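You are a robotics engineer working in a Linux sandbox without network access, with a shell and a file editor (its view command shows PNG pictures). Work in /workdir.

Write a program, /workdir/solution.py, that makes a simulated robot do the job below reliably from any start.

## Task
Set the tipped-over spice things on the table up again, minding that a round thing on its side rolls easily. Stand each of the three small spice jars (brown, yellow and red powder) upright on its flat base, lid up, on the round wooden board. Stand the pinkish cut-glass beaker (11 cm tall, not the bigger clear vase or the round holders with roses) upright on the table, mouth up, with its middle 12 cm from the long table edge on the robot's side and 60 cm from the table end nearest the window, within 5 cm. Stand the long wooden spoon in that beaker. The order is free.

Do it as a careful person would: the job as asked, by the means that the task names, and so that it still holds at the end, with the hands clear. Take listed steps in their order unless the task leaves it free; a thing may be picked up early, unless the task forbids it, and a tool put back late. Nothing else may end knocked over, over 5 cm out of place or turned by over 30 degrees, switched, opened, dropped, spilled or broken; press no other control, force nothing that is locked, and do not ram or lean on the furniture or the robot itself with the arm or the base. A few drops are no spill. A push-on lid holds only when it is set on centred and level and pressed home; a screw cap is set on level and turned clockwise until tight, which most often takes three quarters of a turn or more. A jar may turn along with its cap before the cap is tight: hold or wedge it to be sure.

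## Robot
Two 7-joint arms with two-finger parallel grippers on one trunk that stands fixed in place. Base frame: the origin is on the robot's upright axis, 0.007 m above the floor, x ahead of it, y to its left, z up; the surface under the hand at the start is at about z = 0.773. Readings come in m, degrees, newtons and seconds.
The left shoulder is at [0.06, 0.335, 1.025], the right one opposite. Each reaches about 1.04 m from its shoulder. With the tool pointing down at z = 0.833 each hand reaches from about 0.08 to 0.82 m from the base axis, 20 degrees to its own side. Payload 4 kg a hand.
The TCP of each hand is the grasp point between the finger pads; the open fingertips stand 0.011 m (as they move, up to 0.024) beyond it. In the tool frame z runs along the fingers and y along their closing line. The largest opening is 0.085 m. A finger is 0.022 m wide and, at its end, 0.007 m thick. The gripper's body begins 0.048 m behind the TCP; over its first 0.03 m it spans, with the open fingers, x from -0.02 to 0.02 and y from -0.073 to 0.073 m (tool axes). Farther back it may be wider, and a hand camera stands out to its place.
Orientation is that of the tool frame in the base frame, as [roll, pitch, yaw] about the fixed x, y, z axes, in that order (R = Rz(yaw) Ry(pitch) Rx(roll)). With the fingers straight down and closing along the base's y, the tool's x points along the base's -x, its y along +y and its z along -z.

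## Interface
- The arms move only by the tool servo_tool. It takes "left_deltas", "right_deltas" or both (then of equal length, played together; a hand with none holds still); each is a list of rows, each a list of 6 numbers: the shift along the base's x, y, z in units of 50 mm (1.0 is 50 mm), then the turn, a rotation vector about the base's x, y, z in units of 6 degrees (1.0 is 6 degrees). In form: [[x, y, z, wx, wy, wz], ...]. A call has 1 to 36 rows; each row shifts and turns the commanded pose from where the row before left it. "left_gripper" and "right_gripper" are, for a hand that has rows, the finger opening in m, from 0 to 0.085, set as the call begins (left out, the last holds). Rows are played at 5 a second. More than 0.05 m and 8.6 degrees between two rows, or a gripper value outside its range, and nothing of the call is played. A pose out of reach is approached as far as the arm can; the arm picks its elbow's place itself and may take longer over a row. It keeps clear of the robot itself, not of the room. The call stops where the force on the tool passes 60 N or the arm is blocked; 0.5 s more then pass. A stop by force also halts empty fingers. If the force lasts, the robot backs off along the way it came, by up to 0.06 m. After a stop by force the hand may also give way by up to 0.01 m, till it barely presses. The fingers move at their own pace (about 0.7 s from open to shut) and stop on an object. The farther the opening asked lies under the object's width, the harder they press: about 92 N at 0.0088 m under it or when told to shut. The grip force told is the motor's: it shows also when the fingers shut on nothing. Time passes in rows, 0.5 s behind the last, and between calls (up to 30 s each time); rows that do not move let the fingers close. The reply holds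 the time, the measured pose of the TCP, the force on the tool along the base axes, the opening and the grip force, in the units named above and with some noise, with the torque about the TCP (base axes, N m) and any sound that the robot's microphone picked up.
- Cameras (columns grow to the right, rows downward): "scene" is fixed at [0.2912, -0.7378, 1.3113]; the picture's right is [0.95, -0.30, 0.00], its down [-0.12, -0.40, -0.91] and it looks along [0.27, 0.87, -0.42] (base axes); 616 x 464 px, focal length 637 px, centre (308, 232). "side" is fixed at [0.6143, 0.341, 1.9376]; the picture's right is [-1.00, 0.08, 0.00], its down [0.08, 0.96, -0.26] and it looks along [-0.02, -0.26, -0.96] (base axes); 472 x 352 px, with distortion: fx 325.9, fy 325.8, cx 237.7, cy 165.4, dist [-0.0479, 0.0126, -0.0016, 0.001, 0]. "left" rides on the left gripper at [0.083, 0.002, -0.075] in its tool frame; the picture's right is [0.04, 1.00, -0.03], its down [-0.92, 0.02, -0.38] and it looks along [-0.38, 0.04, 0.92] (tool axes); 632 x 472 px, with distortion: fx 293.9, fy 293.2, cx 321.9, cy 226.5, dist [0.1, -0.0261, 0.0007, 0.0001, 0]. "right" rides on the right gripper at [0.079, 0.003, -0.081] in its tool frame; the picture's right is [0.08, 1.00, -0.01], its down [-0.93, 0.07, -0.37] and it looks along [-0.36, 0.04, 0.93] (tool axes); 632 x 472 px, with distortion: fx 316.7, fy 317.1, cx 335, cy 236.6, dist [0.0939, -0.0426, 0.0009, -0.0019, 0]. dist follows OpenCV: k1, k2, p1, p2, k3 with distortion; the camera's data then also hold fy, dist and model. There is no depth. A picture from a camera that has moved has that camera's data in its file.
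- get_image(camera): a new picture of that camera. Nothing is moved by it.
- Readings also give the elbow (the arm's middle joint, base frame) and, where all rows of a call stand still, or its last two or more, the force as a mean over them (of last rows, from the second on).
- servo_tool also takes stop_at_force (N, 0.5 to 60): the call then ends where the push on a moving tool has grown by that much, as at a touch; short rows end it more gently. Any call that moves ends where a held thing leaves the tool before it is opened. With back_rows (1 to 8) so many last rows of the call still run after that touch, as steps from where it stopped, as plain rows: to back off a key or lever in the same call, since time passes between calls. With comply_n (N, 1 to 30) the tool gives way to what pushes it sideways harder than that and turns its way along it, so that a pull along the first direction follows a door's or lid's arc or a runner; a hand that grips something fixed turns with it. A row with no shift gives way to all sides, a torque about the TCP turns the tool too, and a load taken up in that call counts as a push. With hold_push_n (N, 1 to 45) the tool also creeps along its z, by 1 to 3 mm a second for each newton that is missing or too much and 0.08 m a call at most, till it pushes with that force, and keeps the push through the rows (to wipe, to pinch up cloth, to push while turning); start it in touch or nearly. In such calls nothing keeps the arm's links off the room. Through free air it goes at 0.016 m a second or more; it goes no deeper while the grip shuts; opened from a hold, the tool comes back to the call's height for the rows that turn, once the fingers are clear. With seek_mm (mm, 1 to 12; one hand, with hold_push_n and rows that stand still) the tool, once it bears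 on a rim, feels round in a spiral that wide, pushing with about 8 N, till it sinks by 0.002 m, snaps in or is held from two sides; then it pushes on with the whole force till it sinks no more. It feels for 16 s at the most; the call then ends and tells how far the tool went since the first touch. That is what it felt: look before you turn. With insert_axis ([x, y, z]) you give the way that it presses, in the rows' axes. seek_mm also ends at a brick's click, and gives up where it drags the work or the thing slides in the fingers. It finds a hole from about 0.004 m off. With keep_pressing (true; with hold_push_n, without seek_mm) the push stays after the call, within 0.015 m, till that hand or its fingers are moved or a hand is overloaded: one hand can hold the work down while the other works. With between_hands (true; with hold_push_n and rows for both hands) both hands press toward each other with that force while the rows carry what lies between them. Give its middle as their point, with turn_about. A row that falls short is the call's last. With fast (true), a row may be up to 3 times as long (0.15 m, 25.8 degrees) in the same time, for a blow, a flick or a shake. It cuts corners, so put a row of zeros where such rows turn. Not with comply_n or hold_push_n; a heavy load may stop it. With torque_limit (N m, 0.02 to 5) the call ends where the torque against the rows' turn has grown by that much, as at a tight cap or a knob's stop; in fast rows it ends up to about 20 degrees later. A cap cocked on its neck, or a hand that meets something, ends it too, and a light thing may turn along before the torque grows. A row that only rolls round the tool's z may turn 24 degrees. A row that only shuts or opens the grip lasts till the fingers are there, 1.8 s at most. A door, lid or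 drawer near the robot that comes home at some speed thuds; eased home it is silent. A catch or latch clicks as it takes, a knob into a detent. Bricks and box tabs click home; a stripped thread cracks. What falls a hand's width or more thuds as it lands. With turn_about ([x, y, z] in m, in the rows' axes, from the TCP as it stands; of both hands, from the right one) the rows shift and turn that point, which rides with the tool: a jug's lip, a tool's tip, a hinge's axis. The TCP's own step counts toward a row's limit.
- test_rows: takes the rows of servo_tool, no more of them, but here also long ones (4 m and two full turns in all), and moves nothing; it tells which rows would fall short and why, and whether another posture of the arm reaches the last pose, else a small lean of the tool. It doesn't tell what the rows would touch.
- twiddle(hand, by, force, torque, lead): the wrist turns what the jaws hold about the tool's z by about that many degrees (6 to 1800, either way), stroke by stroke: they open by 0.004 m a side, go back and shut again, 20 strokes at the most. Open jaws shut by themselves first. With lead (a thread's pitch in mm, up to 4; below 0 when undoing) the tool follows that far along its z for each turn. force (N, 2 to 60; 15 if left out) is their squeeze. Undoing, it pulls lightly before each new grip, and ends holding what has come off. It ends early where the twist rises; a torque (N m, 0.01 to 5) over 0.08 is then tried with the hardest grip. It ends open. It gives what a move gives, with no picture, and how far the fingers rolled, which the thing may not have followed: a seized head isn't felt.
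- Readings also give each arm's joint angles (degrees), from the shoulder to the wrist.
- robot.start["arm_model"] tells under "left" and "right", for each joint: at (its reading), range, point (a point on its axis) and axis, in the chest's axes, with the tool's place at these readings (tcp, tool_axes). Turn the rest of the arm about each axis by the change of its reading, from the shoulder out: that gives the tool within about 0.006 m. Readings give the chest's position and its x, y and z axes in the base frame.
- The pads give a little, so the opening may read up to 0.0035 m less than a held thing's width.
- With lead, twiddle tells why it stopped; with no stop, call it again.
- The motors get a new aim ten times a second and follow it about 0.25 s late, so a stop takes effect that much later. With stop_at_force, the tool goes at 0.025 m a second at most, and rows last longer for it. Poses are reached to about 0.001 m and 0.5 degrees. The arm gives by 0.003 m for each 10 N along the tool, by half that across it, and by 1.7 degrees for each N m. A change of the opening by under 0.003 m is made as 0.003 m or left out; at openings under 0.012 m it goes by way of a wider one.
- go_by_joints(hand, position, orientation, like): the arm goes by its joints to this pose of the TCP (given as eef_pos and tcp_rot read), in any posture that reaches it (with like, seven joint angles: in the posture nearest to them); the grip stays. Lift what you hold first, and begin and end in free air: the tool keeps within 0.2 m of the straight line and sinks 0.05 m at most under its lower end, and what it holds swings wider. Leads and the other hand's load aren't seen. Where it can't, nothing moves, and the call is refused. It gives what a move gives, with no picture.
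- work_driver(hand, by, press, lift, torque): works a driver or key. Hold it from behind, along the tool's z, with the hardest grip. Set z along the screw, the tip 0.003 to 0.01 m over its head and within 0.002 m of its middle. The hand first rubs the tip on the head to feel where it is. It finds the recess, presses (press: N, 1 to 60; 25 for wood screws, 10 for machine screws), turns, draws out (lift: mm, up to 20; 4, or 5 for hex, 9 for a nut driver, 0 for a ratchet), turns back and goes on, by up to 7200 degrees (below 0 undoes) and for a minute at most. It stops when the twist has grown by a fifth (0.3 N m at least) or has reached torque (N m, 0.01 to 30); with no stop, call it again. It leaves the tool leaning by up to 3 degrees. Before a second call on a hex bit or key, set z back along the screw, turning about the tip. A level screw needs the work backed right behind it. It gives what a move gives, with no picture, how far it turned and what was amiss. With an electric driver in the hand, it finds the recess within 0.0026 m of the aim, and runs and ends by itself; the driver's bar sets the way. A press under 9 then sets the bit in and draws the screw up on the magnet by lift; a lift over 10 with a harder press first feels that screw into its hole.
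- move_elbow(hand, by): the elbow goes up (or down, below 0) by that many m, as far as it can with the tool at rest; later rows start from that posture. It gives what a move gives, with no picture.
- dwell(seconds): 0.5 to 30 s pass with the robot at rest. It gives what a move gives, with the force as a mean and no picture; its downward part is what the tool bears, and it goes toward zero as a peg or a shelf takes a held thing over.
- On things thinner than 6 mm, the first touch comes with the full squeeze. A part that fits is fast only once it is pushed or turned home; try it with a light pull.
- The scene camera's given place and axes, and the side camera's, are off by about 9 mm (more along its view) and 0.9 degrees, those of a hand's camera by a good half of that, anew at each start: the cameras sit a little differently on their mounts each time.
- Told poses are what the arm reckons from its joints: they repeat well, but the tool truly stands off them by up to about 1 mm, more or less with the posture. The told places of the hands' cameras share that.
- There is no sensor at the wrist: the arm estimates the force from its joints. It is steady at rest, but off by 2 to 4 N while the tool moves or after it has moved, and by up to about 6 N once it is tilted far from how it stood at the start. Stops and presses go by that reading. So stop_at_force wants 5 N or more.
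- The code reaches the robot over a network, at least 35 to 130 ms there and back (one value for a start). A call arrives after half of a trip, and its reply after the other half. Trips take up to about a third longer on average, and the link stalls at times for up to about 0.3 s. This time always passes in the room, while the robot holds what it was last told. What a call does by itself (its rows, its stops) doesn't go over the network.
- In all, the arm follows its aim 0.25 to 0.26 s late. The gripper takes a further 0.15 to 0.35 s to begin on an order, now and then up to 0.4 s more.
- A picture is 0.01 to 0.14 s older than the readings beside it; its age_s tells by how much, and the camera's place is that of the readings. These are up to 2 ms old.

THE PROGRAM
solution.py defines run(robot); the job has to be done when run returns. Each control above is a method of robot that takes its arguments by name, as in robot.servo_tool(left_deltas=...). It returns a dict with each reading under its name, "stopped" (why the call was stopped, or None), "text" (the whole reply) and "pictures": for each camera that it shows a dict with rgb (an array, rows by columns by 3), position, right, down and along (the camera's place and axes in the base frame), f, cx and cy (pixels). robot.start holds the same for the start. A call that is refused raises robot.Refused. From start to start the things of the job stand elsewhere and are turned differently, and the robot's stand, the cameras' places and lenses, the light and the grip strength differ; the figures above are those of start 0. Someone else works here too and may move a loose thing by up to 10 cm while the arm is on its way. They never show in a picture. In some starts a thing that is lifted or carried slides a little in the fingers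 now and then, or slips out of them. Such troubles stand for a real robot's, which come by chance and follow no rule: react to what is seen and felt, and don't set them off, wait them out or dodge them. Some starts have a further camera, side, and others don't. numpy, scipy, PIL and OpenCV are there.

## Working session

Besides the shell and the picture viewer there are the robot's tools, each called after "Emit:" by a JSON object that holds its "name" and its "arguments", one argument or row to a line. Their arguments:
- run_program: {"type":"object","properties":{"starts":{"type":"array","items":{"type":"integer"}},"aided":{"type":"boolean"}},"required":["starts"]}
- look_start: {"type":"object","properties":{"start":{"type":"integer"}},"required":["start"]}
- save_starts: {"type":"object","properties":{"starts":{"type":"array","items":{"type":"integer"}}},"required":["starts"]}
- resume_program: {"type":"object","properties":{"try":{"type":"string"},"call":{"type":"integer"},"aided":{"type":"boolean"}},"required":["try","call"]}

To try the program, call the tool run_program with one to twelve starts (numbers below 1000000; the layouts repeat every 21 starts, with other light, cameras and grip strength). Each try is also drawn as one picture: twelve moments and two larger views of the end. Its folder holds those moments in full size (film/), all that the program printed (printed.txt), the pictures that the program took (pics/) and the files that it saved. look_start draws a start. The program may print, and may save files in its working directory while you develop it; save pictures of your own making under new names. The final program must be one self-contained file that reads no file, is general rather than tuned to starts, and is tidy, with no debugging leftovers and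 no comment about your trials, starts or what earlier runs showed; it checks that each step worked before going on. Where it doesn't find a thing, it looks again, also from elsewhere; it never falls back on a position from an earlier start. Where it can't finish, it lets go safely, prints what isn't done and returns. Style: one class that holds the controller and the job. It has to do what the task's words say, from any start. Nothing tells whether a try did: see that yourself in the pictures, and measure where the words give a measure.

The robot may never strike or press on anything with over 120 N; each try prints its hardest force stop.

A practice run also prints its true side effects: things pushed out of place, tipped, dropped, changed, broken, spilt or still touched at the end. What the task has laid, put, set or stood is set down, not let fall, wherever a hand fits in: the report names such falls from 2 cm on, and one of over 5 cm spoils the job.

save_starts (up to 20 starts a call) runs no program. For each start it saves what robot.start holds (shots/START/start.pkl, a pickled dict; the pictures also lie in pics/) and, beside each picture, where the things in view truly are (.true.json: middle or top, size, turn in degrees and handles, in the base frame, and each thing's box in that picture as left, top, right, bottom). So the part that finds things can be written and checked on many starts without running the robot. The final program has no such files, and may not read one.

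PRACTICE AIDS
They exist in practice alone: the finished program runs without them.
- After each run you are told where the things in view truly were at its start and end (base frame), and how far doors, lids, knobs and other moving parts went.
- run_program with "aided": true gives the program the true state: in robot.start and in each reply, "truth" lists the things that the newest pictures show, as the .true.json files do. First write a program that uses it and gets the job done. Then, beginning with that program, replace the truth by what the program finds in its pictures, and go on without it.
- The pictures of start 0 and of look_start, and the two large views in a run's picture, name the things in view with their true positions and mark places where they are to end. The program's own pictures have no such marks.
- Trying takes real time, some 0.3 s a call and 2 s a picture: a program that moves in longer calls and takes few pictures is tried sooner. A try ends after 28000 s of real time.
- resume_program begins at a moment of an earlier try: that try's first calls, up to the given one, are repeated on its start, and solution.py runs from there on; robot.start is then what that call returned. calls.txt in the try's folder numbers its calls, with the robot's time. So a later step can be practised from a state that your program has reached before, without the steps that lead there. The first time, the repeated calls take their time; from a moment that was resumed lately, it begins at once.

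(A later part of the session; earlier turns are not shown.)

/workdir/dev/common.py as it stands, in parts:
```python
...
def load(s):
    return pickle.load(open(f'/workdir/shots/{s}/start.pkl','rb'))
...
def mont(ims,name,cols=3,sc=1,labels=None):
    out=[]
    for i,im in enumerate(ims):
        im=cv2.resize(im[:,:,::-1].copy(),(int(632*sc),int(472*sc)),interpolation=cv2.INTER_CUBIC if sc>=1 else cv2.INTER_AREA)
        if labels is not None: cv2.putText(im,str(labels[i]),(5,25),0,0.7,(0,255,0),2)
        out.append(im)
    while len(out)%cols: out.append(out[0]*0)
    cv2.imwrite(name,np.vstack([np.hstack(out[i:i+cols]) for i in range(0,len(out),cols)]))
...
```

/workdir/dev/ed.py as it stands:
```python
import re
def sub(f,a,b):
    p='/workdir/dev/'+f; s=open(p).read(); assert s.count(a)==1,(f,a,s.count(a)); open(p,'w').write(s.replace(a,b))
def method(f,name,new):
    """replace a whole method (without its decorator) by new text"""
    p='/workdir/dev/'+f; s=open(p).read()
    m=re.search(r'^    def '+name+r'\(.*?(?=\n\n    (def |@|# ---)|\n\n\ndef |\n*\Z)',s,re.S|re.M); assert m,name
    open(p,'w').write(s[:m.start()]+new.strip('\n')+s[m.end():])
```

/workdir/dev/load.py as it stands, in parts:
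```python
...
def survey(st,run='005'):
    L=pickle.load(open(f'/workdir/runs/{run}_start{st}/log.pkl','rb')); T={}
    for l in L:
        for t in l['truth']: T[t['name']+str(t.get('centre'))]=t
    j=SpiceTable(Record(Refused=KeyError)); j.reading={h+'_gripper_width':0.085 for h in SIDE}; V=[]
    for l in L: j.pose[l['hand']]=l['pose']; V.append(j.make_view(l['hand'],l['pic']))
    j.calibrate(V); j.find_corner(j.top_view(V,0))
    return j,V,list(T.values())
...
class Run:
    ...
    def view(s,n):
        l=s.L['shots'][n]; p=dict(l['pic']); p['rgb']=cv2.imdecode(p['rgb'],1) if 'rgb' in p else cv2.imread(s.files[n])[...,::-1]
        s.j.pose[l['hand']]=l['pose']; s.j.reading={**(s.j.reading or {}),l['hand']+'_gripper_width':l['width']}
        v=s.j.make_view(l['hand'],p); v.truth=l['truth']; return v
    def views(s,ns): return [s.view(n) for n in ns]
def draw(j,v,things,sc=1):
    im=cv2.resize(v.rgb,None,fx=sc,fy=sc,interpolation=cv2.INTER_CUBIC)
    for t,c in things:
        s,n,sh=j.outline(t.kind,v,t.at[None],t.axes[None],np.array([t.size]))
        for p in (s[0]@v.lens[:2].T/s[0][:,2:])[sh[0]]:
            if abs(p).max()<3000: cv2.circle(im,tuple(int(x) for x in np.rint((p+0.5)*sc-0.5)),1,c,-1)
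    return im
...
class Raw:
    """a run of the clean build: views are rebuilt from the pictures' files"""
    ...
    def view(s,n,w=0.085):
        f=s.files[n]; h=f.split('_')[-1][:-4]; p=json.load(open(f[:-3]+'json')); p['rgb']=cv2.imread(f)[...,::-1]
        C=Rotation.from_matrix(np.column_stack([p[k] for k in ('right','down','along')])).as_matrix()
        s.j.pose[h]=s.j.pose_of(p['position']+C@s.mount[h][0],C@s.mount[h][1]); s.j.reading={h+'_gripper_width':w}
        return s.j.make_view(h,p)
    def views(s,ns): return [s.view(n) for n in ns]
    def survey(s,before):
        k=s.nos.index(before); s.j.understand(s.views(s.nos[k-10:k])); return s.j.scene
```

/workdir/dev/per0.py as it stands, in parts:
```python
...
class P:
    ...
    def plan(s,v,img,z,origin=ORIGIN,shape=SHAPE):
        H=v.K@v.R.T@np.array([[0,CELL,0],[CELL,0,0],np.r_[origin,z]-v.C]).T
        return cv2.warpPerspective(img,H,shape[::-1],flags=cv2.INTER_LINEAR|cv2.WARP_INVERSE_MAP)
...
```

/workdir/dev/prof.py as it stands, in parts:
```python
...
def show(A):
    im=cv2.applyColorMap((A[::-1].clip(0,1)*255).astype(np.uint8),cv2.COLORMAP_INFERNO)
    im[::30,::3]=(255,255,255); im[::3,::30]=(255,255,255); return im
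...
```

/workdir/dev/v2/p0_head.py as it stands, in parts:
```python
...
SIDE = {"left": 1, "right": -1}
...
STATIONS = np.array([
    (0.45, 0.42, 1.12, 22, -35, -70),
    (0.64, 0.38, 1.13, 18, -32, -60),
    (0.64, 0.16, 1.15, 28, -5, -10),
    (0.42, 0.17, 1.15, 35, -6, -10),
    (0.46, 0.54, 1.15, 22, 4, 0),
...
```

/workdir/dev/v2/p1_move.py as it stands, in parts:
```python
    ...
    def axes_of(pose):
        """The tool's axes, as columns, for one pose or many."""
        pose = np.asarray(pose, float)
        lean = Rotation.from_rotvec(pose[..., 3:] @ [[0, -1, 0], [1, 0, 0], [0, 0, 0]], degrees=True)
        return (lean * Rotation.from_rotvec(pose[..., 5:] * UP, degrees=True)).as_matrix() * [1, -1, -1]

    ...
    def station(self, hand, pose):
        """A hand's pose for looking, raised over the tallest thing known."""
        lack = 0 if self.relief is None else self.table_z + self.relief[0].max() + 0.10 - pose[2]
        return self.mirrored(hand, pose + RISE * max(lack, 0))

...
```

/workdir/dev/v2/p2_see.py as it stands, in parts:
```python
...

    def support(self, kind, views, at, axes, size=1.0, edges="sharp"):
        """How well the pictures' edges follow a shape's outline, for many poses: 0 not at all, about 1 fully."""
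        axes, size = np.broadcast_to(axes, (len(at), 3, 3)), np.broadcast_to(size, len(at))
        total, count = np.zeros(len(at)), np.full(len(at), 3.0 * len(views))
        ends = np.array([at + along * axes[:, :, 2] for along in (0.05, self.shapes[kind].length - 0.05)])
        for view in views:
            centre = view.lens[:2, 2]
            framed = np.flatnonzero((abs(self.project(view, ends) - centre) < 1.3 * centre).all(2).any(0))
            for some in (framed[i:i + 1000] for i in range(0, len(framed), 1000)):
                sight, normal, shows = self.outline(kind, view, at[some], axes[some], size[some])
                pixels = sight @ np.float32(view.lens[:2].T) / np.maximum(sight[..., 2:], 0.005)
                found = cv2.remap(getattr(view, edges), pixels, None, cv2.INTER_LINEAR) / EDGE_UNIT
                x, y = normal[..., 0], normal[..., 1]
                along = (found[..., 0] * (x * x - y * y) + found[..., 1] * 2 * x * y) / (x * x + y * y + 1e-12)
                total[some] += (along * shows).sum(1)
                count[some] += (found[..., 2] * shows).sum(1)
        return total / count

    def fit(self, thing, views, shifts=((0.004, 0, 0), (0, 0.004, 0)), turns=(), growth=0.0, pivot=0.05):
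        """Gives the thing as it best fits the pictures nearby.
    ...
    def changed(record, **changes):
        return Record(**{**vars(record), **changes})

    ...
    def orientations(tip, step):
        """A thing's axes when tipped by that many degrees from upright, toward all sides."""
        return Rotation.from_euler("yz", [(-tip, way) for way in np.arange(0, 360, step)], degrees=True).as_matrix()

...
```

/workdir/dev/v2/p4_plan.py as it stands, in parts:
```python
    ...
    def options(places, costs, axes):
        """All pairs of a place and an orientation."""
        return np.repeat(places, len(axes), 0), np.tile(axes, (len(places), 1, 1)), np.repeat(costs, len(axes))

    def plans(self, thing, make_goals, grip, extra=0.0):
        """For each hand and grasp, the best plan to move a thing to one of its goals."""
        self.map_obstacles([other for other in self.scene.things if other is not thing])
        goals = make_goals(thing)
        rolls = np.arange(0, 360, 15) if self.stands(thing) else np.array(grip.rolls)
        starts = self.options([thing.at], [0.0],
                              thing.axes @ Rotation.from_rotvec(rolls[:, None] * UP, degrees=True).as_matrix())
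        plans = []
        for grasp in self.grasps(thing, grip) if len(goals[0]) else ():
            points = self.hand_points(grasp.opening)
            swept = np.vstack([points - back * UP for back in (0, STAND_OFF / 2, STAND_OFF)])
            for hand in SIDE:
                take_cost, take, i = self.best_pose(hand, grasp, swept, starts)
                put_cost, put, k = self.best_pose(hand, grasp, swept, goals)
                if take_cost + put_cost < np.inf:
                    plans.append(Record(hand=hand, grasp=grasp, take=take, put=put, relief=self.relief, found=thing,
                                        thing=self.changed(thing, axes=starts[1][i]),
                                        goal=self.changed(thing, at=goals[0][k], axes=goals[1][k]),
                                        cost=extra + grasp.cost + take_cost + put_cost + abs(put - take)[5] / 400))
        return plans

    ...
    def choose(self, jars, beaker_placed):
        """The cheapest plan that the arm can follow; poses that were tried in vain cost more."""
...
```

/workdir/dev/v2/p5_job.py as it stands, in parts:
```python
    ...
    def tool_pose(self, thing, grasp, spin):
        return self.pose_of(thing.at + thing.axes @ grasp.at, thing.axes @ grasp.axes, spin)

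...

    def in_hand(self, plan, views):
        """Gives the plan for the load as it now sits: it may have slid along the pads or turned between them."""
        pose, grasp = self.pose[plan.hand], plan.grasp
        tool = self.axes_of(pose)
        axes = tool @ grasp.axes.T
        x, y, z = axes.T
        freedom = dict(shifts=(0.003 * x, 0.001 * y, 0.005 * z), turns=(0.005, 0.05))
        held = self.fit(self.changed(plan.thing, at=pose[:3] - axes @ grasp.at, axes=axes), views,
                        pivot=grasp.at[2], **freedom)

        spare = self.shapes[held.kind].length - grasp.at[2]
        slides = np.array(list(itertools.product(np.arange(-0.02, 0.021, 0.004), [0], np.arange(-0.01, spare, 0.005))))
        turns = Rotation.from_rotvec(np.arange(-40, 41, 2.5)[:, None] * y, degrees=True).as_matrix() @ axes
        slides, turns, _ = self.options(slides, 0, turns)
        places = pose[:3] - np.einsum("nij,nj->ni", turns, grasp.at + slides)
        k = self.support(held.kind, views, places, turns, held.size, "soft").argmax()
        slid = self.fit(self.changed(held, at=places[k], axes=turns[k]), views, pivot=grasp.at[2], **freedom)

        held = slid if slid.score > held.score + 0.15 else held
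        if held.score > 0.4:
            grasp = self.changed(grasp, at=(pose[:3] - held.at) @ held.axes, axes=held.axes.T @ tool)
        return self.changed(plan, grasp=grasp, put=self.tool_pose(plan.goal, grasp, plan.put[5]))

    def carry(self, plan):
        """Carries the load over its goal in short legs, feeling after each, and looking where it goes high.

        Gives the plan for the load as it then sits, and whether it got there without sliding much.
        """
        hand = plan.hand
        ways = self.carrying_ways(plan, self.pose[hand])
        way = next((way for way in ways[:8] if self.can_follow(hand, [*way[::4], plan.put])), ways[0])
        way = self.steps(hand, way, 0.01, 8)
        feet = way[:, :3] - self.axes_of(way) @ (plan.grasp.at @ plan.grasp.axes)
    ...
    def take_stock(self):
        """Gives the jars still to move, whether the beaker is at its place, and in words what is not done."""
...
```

```bash
cd /workdir/dev && python - <<'E'
from load import *
r=Run('021_start106')
mont([r.view(n).rgb for n in (8,10,11,12,13,34)],'/tmp/a.png',3,0.7,[8,10,11,12,13,34])
for n in (9,10,11,12,35):
    l=r.L['shots'][n]; t=l['truth']['wooden spoon']; p=r.L['shots'][n if l['hand']=='left' else n-1]['pose']; T=r.j.axes_of(p)
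    c=(np.array(t['centre'])-p[:3])@T; h=(np.array(t['handles'][0])-p[:3])@T; a=(h-c)/np.linalg.norm(h-c); print(n,c,a,np.degrees(np.arctan2(-a[2],-a[0])), 0.148-c@a)
E
ls /workdir/runs/021_start106/film
```

```text
9 [0.02  0.    0.021] [-0.993 -0.    -0.119] 6.860637803123664 0.16990057885781926
10 [0.02  0.    0.021] [-0.993 -0.004 -0.114] 6.547891723936634 0.17031094563268742
11 [0.008 0.    0.047] [-0.562 -0.004 -0.827] 55.79668630235582 0.19166143021846405
12 [0.007 0.001 0.047] [-0.552 -0.023 -0.834] 56.51826181101742 0.1916003790240874
35 [0.009 0.001 0.047] [-0.564 -0.019 -0.826] 55.67645642290914 0.19182282672152157
00_607s.png
01_607s.png
02_607s.png
03_640s.png
04_640s.png
05_640s.png
06_640s.png
07_640s.png
08_640s.png
09_669s.png
10_669s.png
11_669s.png
```

View /tmp/a.png

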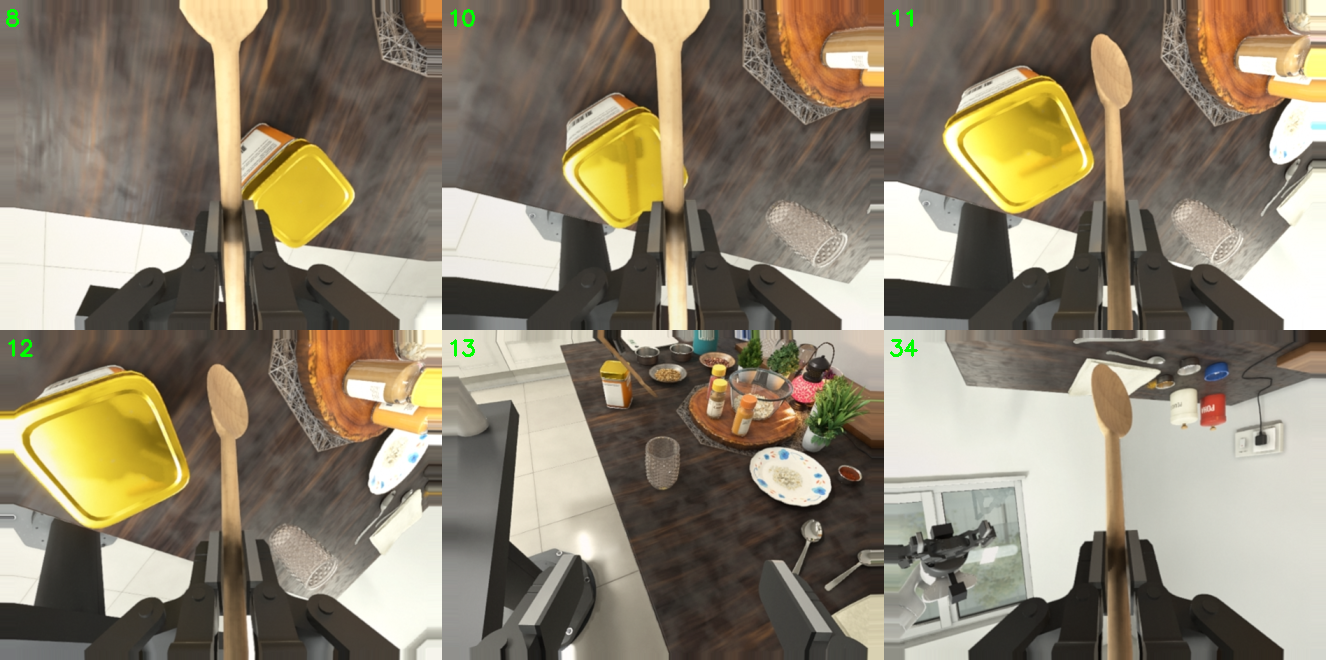

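```bash
cd /workdir/dev && python - <<'E'
from ed import *
sub('p2_see.py','''    def support(self, kind, views, at, axes, size=1.0, edges="sharp"):
        """How well the pictures' edges follow a shape's outline, for many poses: 0 not at all, about 1 fully."""
        axes, size = np.broadcast_to(axes, (len(at), 3, 3)), np.broadcast_to(size, len(at))
        total, count = np.zeros(len(at)), np.full(len(at), 3.0 * len(views))
''','''    def evidence(self, kind, views, at, axes, size=1.0, edges="sharp"):
        """For many poses of a shape: the sum of the pictures' edges along its outline, and how many points show."""
        axes, size = np.broadcast_to(axes, (len(at), 3, 3)), np.broadcast_to(size, len(at))
        total, count = np.zeros((2, len(at)))
''')
sub('p2_see.py','''        return total / count
''','''        return total, count

    def support(self, kind, views, at, axes, size=1.0, edges="sharp"):
        """How well the pictures' edges follow a shape's outline, for many poses: 0 not at all, about 1 fully."""
        total, count = self.evidence(kind, views, at, axes, size, edges)
        return total / (count + 3 * len(views))
''')
E
cat > t30.py <<'E'
# builds the in-hand test set
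from load import *
cases=[]
def tr(j,T,kind,guess):
    c=[t for k,t in T.items() if (kind in k and k!='spoon')]
    return min(c,key=lambda t:np.linalg.norm(np.array(t['centre'])-guess))
def slim(v): return Record(**{k:x for k,x in vars(v).items() if k not in('colour','truth','free')})
rng=np.random.default_rng(0)
for f in sorted(glob.glob('/workdir/runs/00[89]_*/log.pkl')+glob.glob('/workdir/runs/01[13]_*/log.pkl')):
    name=f.split('/')[3]; r=Run(name)
    for kind in ('jar','beaker','spoon'):
        ev=[e for e in r.events if e[0]=='inhand' and e[2].thing.kind==kind]
        for e in (ev[:1]+ev[-1:] if len(ev)>2 else ev[-1:]):
            p=e[2]; pose=[r.L['shots'][n]['pose'] for n in e[1] if r.L['shots'][n]['hand']==p.hand][0]
            cases.append(dict(name=name,nos=e[1],plan=p,pose=pose,truth=tr(r.j,r.L['shots'][e[1][-1]]['truth'],kind,pose[:3])))
r=Raw('018_start106'); j=r.j; j.can_follow=lambda *a:True
for n in (332,368):
    S=r.survey(n)
    for h in SIDE: j.pose[h]=j.station(h,STATIONS[0])
    jars,placed,_=j.take_stock(); p=j.choose(jars,placed); j.doubt+=1
p.relief=None
L=pickle.load(open('/workdir/runs/021_start106/log.pkl','rb'))
for k in ('seat','white','table_z','corner','table_axes'): L[k]=getattr(j,k)
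pickle.dump(L,open('/workdir/runs/021_start106/log.pkl','wb'))
for ns in [[n] for n in (1,4,7,10,11,14,20,26)]+[[n,n+1] for n in range(12,37,2)]:
    cases.append(dict(name='021_start106',nos=ns,plan=p,pose=L['shots'][ns[0]]['pose'],truth=L['shots'][ns[-1]]['truth']['wooden spoon']))
for n in (395,412,415,418,422,425,438,446,457,493):
    r.view(n); cases.append(dict(name='018_start106',nos=[n,n+1],plan=p,pose=j.pose['left'],truth=None))
pickle.dump(cases,open('/tmp/inhand.pkl','wb')); print(len(cases))
E
python t30.py
cat > t31.py <<'E'
# in-hand regression
from load import *
cases=pickle.load(open('/tmp/inhand.pkl','rb')); pat=sys.argv[1:] or ['']; name=None; E={}
for c in cases:
    kind=c['plan'].thing.kind
    if not all(p in c['name']+kind for p in pat if p not in('own','-v')): continue
    if c['name']!=name: name=c['name']; r=(Raw if name.startswith('018') else Run)(name); j=r.j
    V=[r.view(c['nos'][0],0.0115),r.view(c['nos'][1])] if name.startswith('018') else r.views(c['nos'])
    p=c['plan']
    if 'own' in pat: V=[v for v in V if v.hand==p.hand]
    j.pose[p.hand]=pose=c['pose']; t0=time.time(); s=j.in_hand(p,V); dt=time.time()-t0
    def err(q):
        ax=j.axes_of(pose)@q.grasp.axes.T; at=pose[:3]-ax@q.grasp.at; t=c['truth']
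        if t is None: return np.zeros(3)
        if kind=='spoon':
            a=np.subtract(t['handles'][0],t['centre']); a/=np.linalg.norm(a); return (at-(t['centre']-a*t['size'][0]/2))@ax
        return (at+ax[:,2]*q.thing.size*{'jar':0.0515,'beaker':0.0555}[kind]-t['centre'])@ax
    e=err(s); E.setdefault(kind,[]).append(e)
    if np.linalg.norm(e[:2])>(0.012 if kind=='spoon' else 0.005) or abs(e[2])>(0.02 if kind=='spoon' else 0.006) or '-v' in pat:
        f=s.grasp.axes[:,2]; print(name,kind,c['nos'],'err',np.int32(1000*e),'before',np.int32(1000*err(p)),'slant %.0f'%np.degrees(np.arctan2(-f[2],-f[0])),s.grasp.at,getattr(j,'note',''),'%.1fs'%dt)
for k,e in E.items(): print(k,len(e),'median',np.median(e,0)*1000,'rms',np.sqrt(np.mean(np.square(e),0))*1000)
E
python t31.py
```

```text
191
008_start7 jar [14, 15] err [2 0 6] before [0 0 2] slant 43 [0.002 0.001 0.062]  0.1s
011_start900010 beaker [134, 135] err [ 1 -2  7] before [ 1 -2  7] slant 65 [0.    0.    0.096]  0.0s
021_start106 spoon [11] err [134   3 -75] before [135   1 -59] slant 9 [ 0.02  -0.001  0.191]  0.1s
021_start106 spoon [14] err [ 70   5 -82] before [137   5 -60] slant 21 [ 0.056 -0.     0.229]  0.1s
021_start106 spoon [20] err [ 60   4 -81] before [136   4 -60] slant 28 [ 0.048 -0.     0.242]  0.0s
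021_start106 spoon [26] err [136   2 -60] before [136   2 -60] slant 8 [0.02  0.    0.173]  0.0s
021_start106 spoon [12, 13] err [136   4 -61] before [136   4 -61] slant 8 [0.02  0.    0.173]  0.1s
021_start106 spoon [14, 15] err [137   5 -60] before [137   5 -60] slant 8 [0.02  0.    0.173]  0.1s
021_start106 spoon [16, 17] err [136   5 -60] before [136   5 -60] slant 8 [0.02  0.    0.173]  0.1s
021_start106 spoon [18, 19] err [ 174    1 -273] before [134   2 -58] slant -46 [0.009 0.    0.215]  0.1s
021_start106 spoon [20, 21] err [136   4 -60] before [136   4 -60] slant 8 [0.02  0.    0.173]  0.1s
021_start106 spoon [24, 25] err [136   1 -60] before [136   1 -60] slant 8 [0.02  0.    0.173]  0.1s
021_start106 spoon [26, 27] err [136   2 -60] before [136   2 -60] slant 8 [0.02  0.    0.173]  0.1s
021_start106 spoon [28, 29] err [136   4 -60] before [136   4 -60] slant 8 [0.02  0.    0.173]  0.1s
021_start106 spoon [30, 31] err [134   2 -58] before [134   2 -58] slant 8 [0.02  0.    0.173]  0.1s
021_start106 spoon [32, 33] err [135   1 -59] before [135   1 -59] slant 8 [0.02  0.    0.173]  0.1s
021_start106 spoon [36, 37] err [136   3 -60] before [136   3 -60] slant 8 [0.02  0.    0.173]  0.1s
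jar 65 median [ 0.006 -0.347  1.128] rms [1.259 1.09  2.09 ]
beaker 37 median [-0.565  0.131  0.757] rms [2.135 0.995 2.099]
spoon 89 median [-3.135  1.23  -0.885] rms [54.362  2.25  38.966]
```

```bash
cd /workdir/dev && python - <<'E'
from ed import *
method('p5_job.py','in_hand','''
    def in_hand(self, plan, views):
        """Gives the plan for the load as it now sits: it may have slid, swung or rolled between the pads."""
        pose, grasp, thing = self.pose[plan.hand], plan.grasp, plan.thing
        tool = self.axes_of(pose)
        axes = tool @ grasp.axes.T

        def fitted(at, turn):
            return self.fit(self.changed(thing, at=at, axes=turn), views, (axes * (0.003, 0.001, 0.005)).T,
                            (0.005, 0.005, 0.15) + 0.045 * abs(tool[:, 1] @ turn), pivot=grasp.at[2])

        heights = np.arange(grasp.at[2] - 0.01, min(grasp.at[2] + 0.07, self.shapes[thing.kind].length), 0.005)
        holds = list(itertools.product(np.arange(-0.008, 0.025, 0.004), [0], heights))
        swings = Rotation.from_rotvec(np.arange(-75, 76, 2.5)[:, None] * tool[:, 1], degrees=True).as_matrix() @ axes
        holds, swings, _ = self.options(holds, 0, swings)
        places = pose[:3] - np.einsum("nij,nj->ni", swings, holds)
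        guesses = [fitted(pose[:3] - axes @ grasp.at, axes)]
        for roll in self.orientations(0, 72 if thing.kind == "spoon" else 360):
            k = self.evidence(thing.kind, views, places, swings @ roll, thing.size, "soft")[0].argmax()
            guesses.append(fitted(places[k], swings[k] @ roll))

        # A guess gains nothing by lying outside the pictures, and the one that has not slid is preferred.
        total, count = self.evidence(thing.kind, views, *map(np.array, zip(*((g.at, g.axes) for g in guesses))),
                                     thing.size)
        total[0] += 2 + 0.1 * count[0]
        held = guesses[np.argmax(total - 0.25 * count)]
        self.note = (total - 0.25 * count).round(), count.round(), round(held.score, 2)
        if held.score > 0.4:
            axes = Rotation.align_vectors(held.axes[:, 2], axes[:, 2])[0].as_matrix() @ axes
            grasp = self.changed(grasp, at=(pose[:3] - held.at) @ axes, axes=axes.T @ tool)
        return self.changed(plan, grasp=grasp, put=self.tool_pose(plan.goal, grasp, plan.put[5]))
''')
E
python t31.py 0 | grep -v _start106; python t31.py 106 -v
```

```text
008_start11 beaker [86, 87] err [-5  2  0] before [-2  0  2] slant 65 [ 0.003 -0.002  0.103] (array([35., 20.]), array([122., 128.]), np.float64(0.4)) 0.1s
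009_start27 spoon [116, 117] err [-2  2 22] before [-2  1 16] slant 6 [ 0.021 -0.001  0.147] (array([38., 29., 23., 23., 23., 20.]), array([50., 60., 56., 59., 60., 57.]), np.float64(0.78)) 0.4s
011_start900010 beaker [134, 135] err [ 1 -2  7] before [ 1 -2  7] slant 65 [0.    0.    0.096] (array([32., 18.]), array([119., 121.]), np.float64(0.38)) 0.1s
jar 65 median [ 0.01  -0.252  1.139] rms [1.257 1.136 2.086]
beaker 37 median [-0.267  0.094  0.873] rms [2.183 1.151 2.041]
spoon 89 median [-3.821  0.799 -0.467] rms [37.624  3.447 36.189]
021_start106 spoon [1] err [-154   12 -165] before [-5  3 -2] slant 77 [0.001 0.002 0.24 ] (array([17.,  8., 32., 12.,  9., 30.]), array([16., 33., 40., 32., 36., 38.]), np.float64(0.97)) 0.2s
021_start106 spoon [4] err [-150   -7 -171] before [-6  0 -2] slant 81 [-0.009 -0.002  0.233] (array([17.,  8., 27., 11.,  9., 29.]), array([16., 29., 34., 31., 29., 40.]), np.float64(0.9)) 0.2s
021_start106 spoon [7] err [-143   -8 -159] before [-7  0 -3] slant 77 [-0.011 -0.002  0.231] (array([17.,  9., 27.,  4., 12., 30.]), array([16., 29., 34., 11., 22., 42.]), np.float64(0.91)) 0.2s
021_start106 spoon [10] err [-139    8 -110] before [-6  0 -2] slant 74 [-0.011  0.002  0.192] (array([16.,  7., 27., 10.,  7., 23.]), array([16., 29., 36., 37., 30., 30.]), np.float64(0.92)) 0.2s
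021_start106 spoon [11] err [-98   9 -70] before [135   1 -59] slant 89 [0.012 0.001 0.242] (array([ 8., 12., 25., 17., 14., 21.]), array([15., 42., 36., 40., 42., 42.]), np.float64(0.87)) 0.2s
021_start106 spoon [14] err [-86  -1 -68] before [137   5 -60] slant 88 [ 0.001 -0.003  0.242] (array([ 8.,  8., 19., 16., 10., 20.]), array([15., 42., 40., 40., 33., 40.]), np.float64(0.71)) 0.2s
021_start106 spoon [20] err [-101   13  -74] before [136   4 -60] slant 89 [0.015 0.    0.247] (array([ 6.,  5., 26., 16.,  9., 21.]), array([15., 42., 36., 40., 40., 32.]), np.float64(0.91)) 0.2s
021_start106 spoon [26] err [-100   -4  -69] before [136   2 -60] slant 90 [ 0.013 -0.001  0.241] (array([ 6.,  8., 21., 16., 12., 27.]), array([16., 42., 36., 40., 42., 36.]), np.float64(0.93)) 0.2s
021_start106 spoon [12, 13] err [3 4 8] before [136   4 -61] slant 56 [0.02  0.    0.182] (array([17., 14., 14., 34., 14., 43.]), array([73., 87., 82., 81., 81., 77.]), np.float64(0.74)) 0.4s
021_start106 spoon [14, 15] err [-3  6  0] before [137   5 -60] slant 57 [ 0.02  -0.001  0.194] (array([19., 12., 22., 41., 18., 45.]), array([73., 83., 85., 81., 88., 81.]), np.float64(0.75)) 0.4s
021_start106 spoon [16, 17] err [3 0 0] before [136   5 -60] slant 56 [ 0.018 -0.001  0.192] (array([18., 21., 23., 43., 22., 29.]), array([71., 86., 80., 79., 80., 76.]), np.float64(0.74)) 0.5s
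021_start106 spoon [18, 19] err [ 0 -4 -1] before [134   2 -58] slant 59 [ 0.008 -0.002  0.194] (array([18., 28., 28., 41., 24., 32.]), array([69., 76., 74., 78., 82., 69.]), np.float64(0.72)) 0.4s
021_start106 spoon [20, 21] err [3 0 0] before [136   4 -60] slant 53 [ 0.026 -0.002  0.191] (array([16., 27., 28., 37., 22., 24.]), array([63., 68., 67., 77., 73., 87.]), np.float64(0.68)) 0.4s
021_start106 spoon [22, 23] err [ 4 -3  0] before [137   1 -61] slant 54 [ 0.024 -0.002  0.191] (array([ 9., 21., 19., 37., 17., 17.]), array([65., 78., 90., 75., 79., 91.]), np.float64(0.69)) 0.4s
021_start106 spoon [24, 25] err [-4  1 -2] before [136   1 -60] slant 58 [ 0.019 -0.001  0.194] (array([ 6., 38., 21., 35., 13., 21.]), array([61., 74., 87., 74., 86., 87.]), np.float64(0.71)) 0.4s
021_start106 spoon [26, 27] err [ 3 -3 -1] before [136   2 -60] slant 54 [ 0.023 -0.002  0.192] (array([ 9.,  7., 20., 38., 13., 18.]), array([61., 89., 89., 73., 88., 89.]), np.float64(0.71)) 0.4s
021_start106 spoon [28, 29] err [4 0 0] before [136   4 -60] slant 55 [ 0.022 -0.002  0.192] (array([ 5., 31., 18., 32., 11., 18.]), array([52., 72., 87., 72., 85., 83.]), np.float64(0.65)) 0.4s
021_start106 spoon [30, 31] err [ 0 -3 -1] before [134   2 -58] slant 57 [0.014 0.001 0.193] (array([ 5., 24., 15., 33.,  7., 23.]), array([54., 72., 89., 72., 87., 85.]), np.float64(0.66)) 0.4s
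021_start106 spoon [32, 33] err [-4  3 -2] before [135   1 -59] slant 57 [0.02  0.    0.194] (array([ 4., 41., 19., 37.,  8., 43.]), array([52., 72., 92., 72., 84., 72.]), np.float64(0.79)) 0.4s
021_start106 spoon [34, 35] err [-4  4 -2] before [134   3 -58] slant 57 [0.02  0.001 0.194] (array([ 4., 43., 16., 37., 10., 42.]), array([59., 73., 81., 73., 89., 73.]), np.float64(0.78)) 0.4s
021_start106 spoon [36, 37] err [-1  4 -1] before [136   3 -60] slant 57 [0.019 0.001 0.194] (array([ 6., 42., 15., 40., 18., 48.]), array([64., 74., 89., 74., 91., 74.]), np.float64(0.83)) 0.4s
018_start106 spoon [395, 396] err [0 0 0] before [0 0 0] slant 15 [ 0.027 -0.     0.235] (array([19., 27., 38., 28., 21., 40.]), array([59., 63., 61., 65., 75., 61.]), np.float64(0.84)) 0.4s
018_start106 spoon [412, 413] err [0 0 0] before [0 0 0] slant 59 [0.014 0.003 0.188] (array([ 0., 15., 26., 29., 20., 36.]), array([57., 73., 67., 56., 90., 76.]), np.float64(0.67)) 0.4s
018_start106 spoon [415, 416] err [0 0 0] before [0 0 0] slant 55 [0.019 0.001 0.19 ] (array([ 2., 14., 24., 32., 20., 39.]), array([56., 71., 90., 72., 76., 71.]), np.float64(0.73)) 0.4s
018_start106 spoon [418, 419] err [0 0 0] before [0 0 0] slant 55 [0.017 0.001 0.191] (array([ 2., 11., 33., 16., 14., 40.]), array([54., 69., 68., 48., 73., 69.]), np.float64(0.76)) 0.4s
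018_start106 spoon [422, 423] err [0 0 0] before [0 0 0] slant 56 [0.021 0.002 0.186] (array([ 1.,  7., 27., 12.,  2., 19.]), array([49., 65., 63., 65., 66., 62.]), np.float64(0.62)) 0.4s
018_start106 spoon [425, 426] err [0 0 0] before [0 0 0] slant 55 [ 0.017 -0.002  0.19 ] (array([ 3.,  6., 23., 28.,  7., 20.]), array([54., 63., 60., 65., 62., 65.]), np.float64(0.62)) 0.4s
018_start106 spoon [438, 439] err [0 0 0] before [0 0 0] slant 67 [0.009 0.001 0.242] (array([ 2., -1., 21., 14.,  5., 20.]), array([51., 89., 78., 78., 95., 64.]), np.float64(0.5)) 0.4s
018_start106 spoon [446, 447] err [0 0 0] before [0 0 0] slant 81 [0.005 0.002 0.239] (array([10.,  5., 24.,  5.,  5.,  9.]), array([39., 39., 40., 38., 43., 38.]), np.float64(0.74)) 0.4s
018_start106 spoon [457, 458] err [0 0 0] before [0 0 0] slant 85 [ 0.032 -0.001  0.218] (array([ 5.,  7., 21.,  9.,  9., 15.]), array([16., 31., 30., 35., 29., 38.]), np.float64(0.79)) 0.3s
018_start106 spoon [493, 494] err [0 0 0] before [0 0 0] slant 51 [0.022 0.001 0.189] (array([ 8., 13., 24., 15., 10., 33.]), array([17., 69., 72., 75., 75., 51.]), np.float64(0.8)) 0.4s
spoon 31 median [ 0.     0.    -0.752] rms [63.39   5.147 60.74 ]
```

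```bash
cd /workdir/dev && python - <<'E'
from ed import *
method('p5_job.py','in_hand','''
    def slid_poses(self, plan, views):
        """The load's likeliest poses if it has slid, swung or rolled between the pads since it was gripped."""
        pose, thing, height = self.pose[plan.hand], plan.thing, plan.first_grasp.at[2]
        heights = np.arange(height - 0.01, min(height + 0.06, self.shapes[thing.kind].length), 0.005)
        holds = list(itertools.product(np.arange(-0.008, 0.025, 0.004), [0], heights))
        swings = Rotation.from_euler("y", np.arange(-30, 76, 2.5), degrees=True).as_matrix()
        holds, axes, _ = self.options(holds, 0, self.axes_of(pose) @ plan.first_grasp.axes.T @ swings)
        places = pose[:3] - np.einsum("nij,nj->ni", axes, holds)
        for roll in self.orientations(0, 40 if thing.kind == "spoon" else 360):
            k = self.evidence(thing.kind, views, places, axes @ roll, thing.size, "soft")[0].argmax()
            yield places[k], axes[k] @ roll

    def in_hand(self, plan, views):
        """Gives the plan for the load as it now sits. A great change has to show in both hands' pictures."""
        pose, grasp, thing = self.pose[plan.hand], plan.grasp, plan.thing
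        tool = self.axes_of(pose)
        axes = tool @ grasp.axes.T

        def judged(at, turn):
            guess = self.fit(self.changed(thing, at=at, axes=turn), views, (axes * (0.003, 0.001, 0.005)).T,
                             (0.005, 0.005, 0.15) + 0.045 * abs(tool[:, 1] @ turn), pivot=grasp.at[2])
            total, count = np.hstack([self.evidence(thing.kind, [view], guess.at[None], guess.axes, thing.size)
                                      for view in views])
            return self.changed(guess, worth=(total - 0.25 * count).sum(), lead=2 + 0.1 * count.sum(),
                                weakest=(total / (count + 3)).min())

        kept = judged(pose[:3] - axes @ grasp.at, axes)
        allg = list(itertools.starmap(judged, self.slid_poses(plan, views)))
        slid = [guess for guess in allg
                if guess.worth > kept.worth + kept.lead and guess.weakest > 0.5 * min(thing.score, 0.8)]
        held = max(slid, key=lambda guess: guess.worth, default=kept)
        self.note = ' '.join('%.0f/%.2f' % (g.worth, g.weakest) for g in [kept] + sorted(allg, key=lambda g: -g.worth)[:3])
        if held.score > 0.4:
            axes = Rotation.align_vectors(held.axes[:, 2], axes[:, 2])[0].as_matrix() @ axes
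            grasp = self.changed(grasp, at=(pose[:3] - held.at) @ axes, axes=axes.T @ tool)
        return self.changed(plan, grasp=grasp, put=self.tool_pose(plan.goal, grasp, plan.put[5]))
''')
sub('p4_plan.py','''                    plans.append(Record(hand=hand, grasp=grasp, take=take, put=put, relief=self.relief, found=thing,
                                        thing=self.changed(thing, axes=starts[1][i]),
''','''                    plans.append(Record(hand=hand, grasp=grasp, first_grasp=grasp, take=take, put=put,
                                        relief=self.relief, found=thing, thing=self.changed(thing, axes=starts[1][i]),
''')
sub('t31.py',"    p=c['plan']\n","    p=c['plan']; p.first_grasp=p.grasp\n")
E
python t31.py 0 | grep -v _start106; python t31.py 106 -v
```

```text
008_start11 beaker [86, 87] err [-5  2  0] before [-2  0  2] slant 65 [ 0.003 -0.002  0.103] 21/0.20 20/0.20 0.1s
008_start14 spoon [132, 133] err [-1  2 24] before [-2  3  5] slant 24 [ 0.019 -0.     0.202] 35/0.58 35/0.58 26/0.49 25/0.37 0.5s
009_start27 spoon [116, 117] err [-2  2 22] before [-2  1 16] slant 6 [ 0.021 -0.001  0.147] 31/0.52 29/0.64 28/0.64 27/0.63 0.5s
011_start900010 beaker [134, 135] err [ 1 -2  7] before [ 1 -2  7] slant 65 [0.    0.    0.096] 18/0.31 18/0.30 0.1s
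jar 65 median [ 0.01  -0.252  1.139] rms [1.257 1.136 2.086]
beaker 37 median [-0.267  0.094  0.873] rms [2.183 1.151 2.041]
spoon 89 median [-3.809  1.21  -0.651] rms [35.771  3.282 36.587]
021_start106 spoon [1] err [-138   11 -152] before [-5  3 -2] slant 76 [-0.014  0.003  0.23 ] 14/0.92 32/0.94 30/0.92 28/0.94 0.3s
021_start106 spoon [4] err [-139   -6 -169] before [-6  0 -2] slant 84 [-0.022 -0.002  0.226] 13/0.90 29/0.88 28/0.91 14/0.74 0.3s
021_start106 spoon [7] err [-143   -8 -154] before [-7  0 -3] slant 74 [-0.007 -0.003  0.234] 13/0.91 28/0.86 27/0.93 24/0.99 0.3s
021_start106 spoon [10] err [-155   -8 -167] before [-6  0 -2] slant 83 [-0.006 -0.002  0.224] 12/0.86 28/0.91 20/0.84 19/0.68 0.3s
021_start106 spoon [11] err [-95  -6 -63] before [135   1 -59] slant 94 [-0.009 -0.002  0.225] 4/0.51 29/0.93 26/0.94 25/0.87 0.3s
021_start106 spoon [14] err [-98  -2 -60] before [137   5 -60] slant 93 [-0.    -0.001  0.227] 4/0.41 27/0.91 24/0.88 23/0.77 0.3s
021_start106 spoon [20] err [-4  5 -3] before [136   4 -60] slant 56 [0.024 0.    0.196] 2/0.34 25/0.89 23/0.81 22/0.76 0.3s
021_start106 spoon [26] err [-98  -4 -67] before [136   2 -60] slant 93 [ 0.001 -0.001  0.234] 4/0.40 29/0.93 26/0.90 24/0.88 0.3s
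021_start106 spoon [12, 13] err [0 5 1] before [136   4 -61] slant 56 [0.02  0.001 0.189] 9/0.31 45/0.71 35/0.58 31/0.58 0.5s
021_start106 spoon [14, 15] err [-3  6 -1] before [137   5 -60] slant 58 [0.02  0.    0.195] 5/0.27 48/0.71 48/0.70 41/0.66 0.5s
021_start106 spoon [16, 17] err [-3  5 -1] before [136   5 -60] slant 57 [0.02  0.    0.194] 9/0.22 51/0.78 30/0.36 27/0.36 0.5s
021_start106 spoon [18, 19] err [-5  3 -2] before [134   2 -58] slant 56 [0.024 0.    0.194] 8/0.32 50/0.81 38/0.62 32/0.36 0.5s
021_start106 spoon [20, 21] err [-2  5  0] before [136   4 -60] slant 58 [ 0.017 -0.     0.193] 9/0.26 50/0.80 40/0.69 39/0.62 0.5s
021_start106 spoon [22, 23] err [-1  2 -1] before [137   1 -61] slant 57 [0.02  0.    0.193] 1/0.22 49/0.79 38/0.66 37/0.61 0.5s
021_start106 spoon [24, 25] err [-3  3 -2] before [136   1 -60] slant 57 [0.02  0.001 0.194] 0/0.17 45/0.76 35/0.59 34/0.56 0.5s
021_start106 spoon [26, 27] err [-1  3 -1] before [136   2 -60] slant 57 [0.019 0.001 0.193] -3/0.13 46/0.80 37/0.57 37/0.54 0.5s
021_start106 spoon [28, 29] err [-2  6 -1] before [136   4 -60] slant 57 [0.019 0.    0.194] -2/0.08 39/0.67 32/0.54 31/0.56 0.5s
021_start106 spoon [30, 31] err [-4  3 -1] before [134   2 -58] slant 58 [0.018 0.001 0.193] -4/0.11 40/0.68 31/0.49 30/0.52 0.5s
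021_start106 spoon [32, 33] err [-3  2 -1] before [135   1 -59] slant 57 [ 0.019 -0.     0.194] -3/0.11 45/0.76 41/0.72 35/0.55 0.5s
021_start106 spoon [34, 35] err [-3  4 -2] before [134   3 -58] slant 57 [0.02  0.001 0.194] -5/0.05 43/0.75 42/0.75 37/0.52 0.5s
021_start106 spoon [36, 37] err [-2  4 -1] before [136   3 -60] slant 58 [0.018 0.001 0.194] -5/0.10 49/0.84 46/0.78 46/0.75 0.5s
018_start106 spoon [395, 396] err [0 0 0] before [0 0 0] slant 57 [0.018 0.001 0.192] 11/0.38 49/0.83 43/0.45 43/0.47 0.5s
018_start106 spoon [412, 413] err [0 0 0] before [0 0 0] slant 55 [0.019 0.001 0.19 ] -5/0.05 47/0.67 34/0.46 32/0.35 0.5s
018_start106 spoon [415, 416] err [0 0 0] before [0 0 0] slant 56 [0.017 0.001 0.189] -5/0.05 37/0.67 31/0.56 29/0.46 0.5s
018_start106 spoon [418, 419] err [0 0 0] before [0 0 0] slant 55 [0.019 0.    0.189] -6/0.10 37/0.67 32/0.58 27/0.47 0.5s
018_start106 spoon [422, 423] err [0 0 0] before [0 0 0] slant 54 [0.02  0.    0.191] -5/0.12 33/0.68 24/0.44 19/0.47 0.5s
018_start106 spoon [425, 426] err [0 0 0] before [0 0 0] slant 90 [0.008 0.001 0.231] -6/0.03 32/0.49 29/0.53 25/0.58 0.5s
018_start106 spoon [438, 439] err [0 0 0] before [0 0 0] slant 63 [0.006 0.002 0.189] -2/0.16 27/0.40 25/0.45 17/0.35 0.5s
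018_start106 spoon [446, 447] err [0 0 0] before [0 0 0] slant 8 [0.02  0.    0.173] 4/0.14 17/0.00 17/0.00 10/0.00 0.5s
018_start106 spoon [457, 458] err [0 0 0] before [0 0 0] slant 8 [0.02  0.    0.173] 2/0.00 20/0.00 15/0.00 9/0.00 0.4s
018_start106 spoon [493, 494] err [0 0 0] before [0 0 0] slant 8 [0.02  0.    0.173] 5/0.00 24/0.29 23/0.29 21/0.28 0.5s
spoon 31 median [-2.747  0.    -1.23 ] rms [60.21   4.778 61.234]
```

```bash
cd /workdir/dev && cat > t32.py <<'E'
from load import *
cases=pickle.load(open('/tmp/inhand.pkl','rb')); ims=[]
for c in cases:
    if (c['name'],c['nos'][0]) in (('008_start14',132),('009_start27',116)):
        r=Run(c['name']); j=r.j; V=r.views(c['nos']); p=c['plan']; p.first_grasp=p.grasp; pose=j.pose[p.hand]=c['pose']; q=j.in_hand(p,V)
        ax=j.axes_of(pose)@q.grasp.axes.T; t=j.changed(p.thing,at=pose[:3]-ax@q.grasp.at,axes=ax); print(t.size,c['truth'])
        ims.append(np.hstack([draw(j,v,[(t,(0,255,0))]) for v in V]))
cv2.imwrite('/tmp/a.png',np.vstack(ims)[...,::-1])
E
python t32.py
```

```text
0.9933344231002459 {'name': 'wooden spoon', 'centre': [0.581, -0.115, 1.043], 'size': [0.296, 0.048, 0.015], 'yaw': 149.0, 'tilt': 78, 'foot_top_z': [0.896, 1.19], 'handles': [[0.593, -0.123, 1.1]]}
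0.9956223580169002 {'name': 'wooden spoon', 'centre': [0.565, -0.184, 1.032], 'size': [0.295, 0.048, 0.015], 'yaw': 139.0, 'tilt': 79, 'foot_top_z': [0.886, 1.179], 'handles': [[0.575, -0.193, 1.09]]}
```

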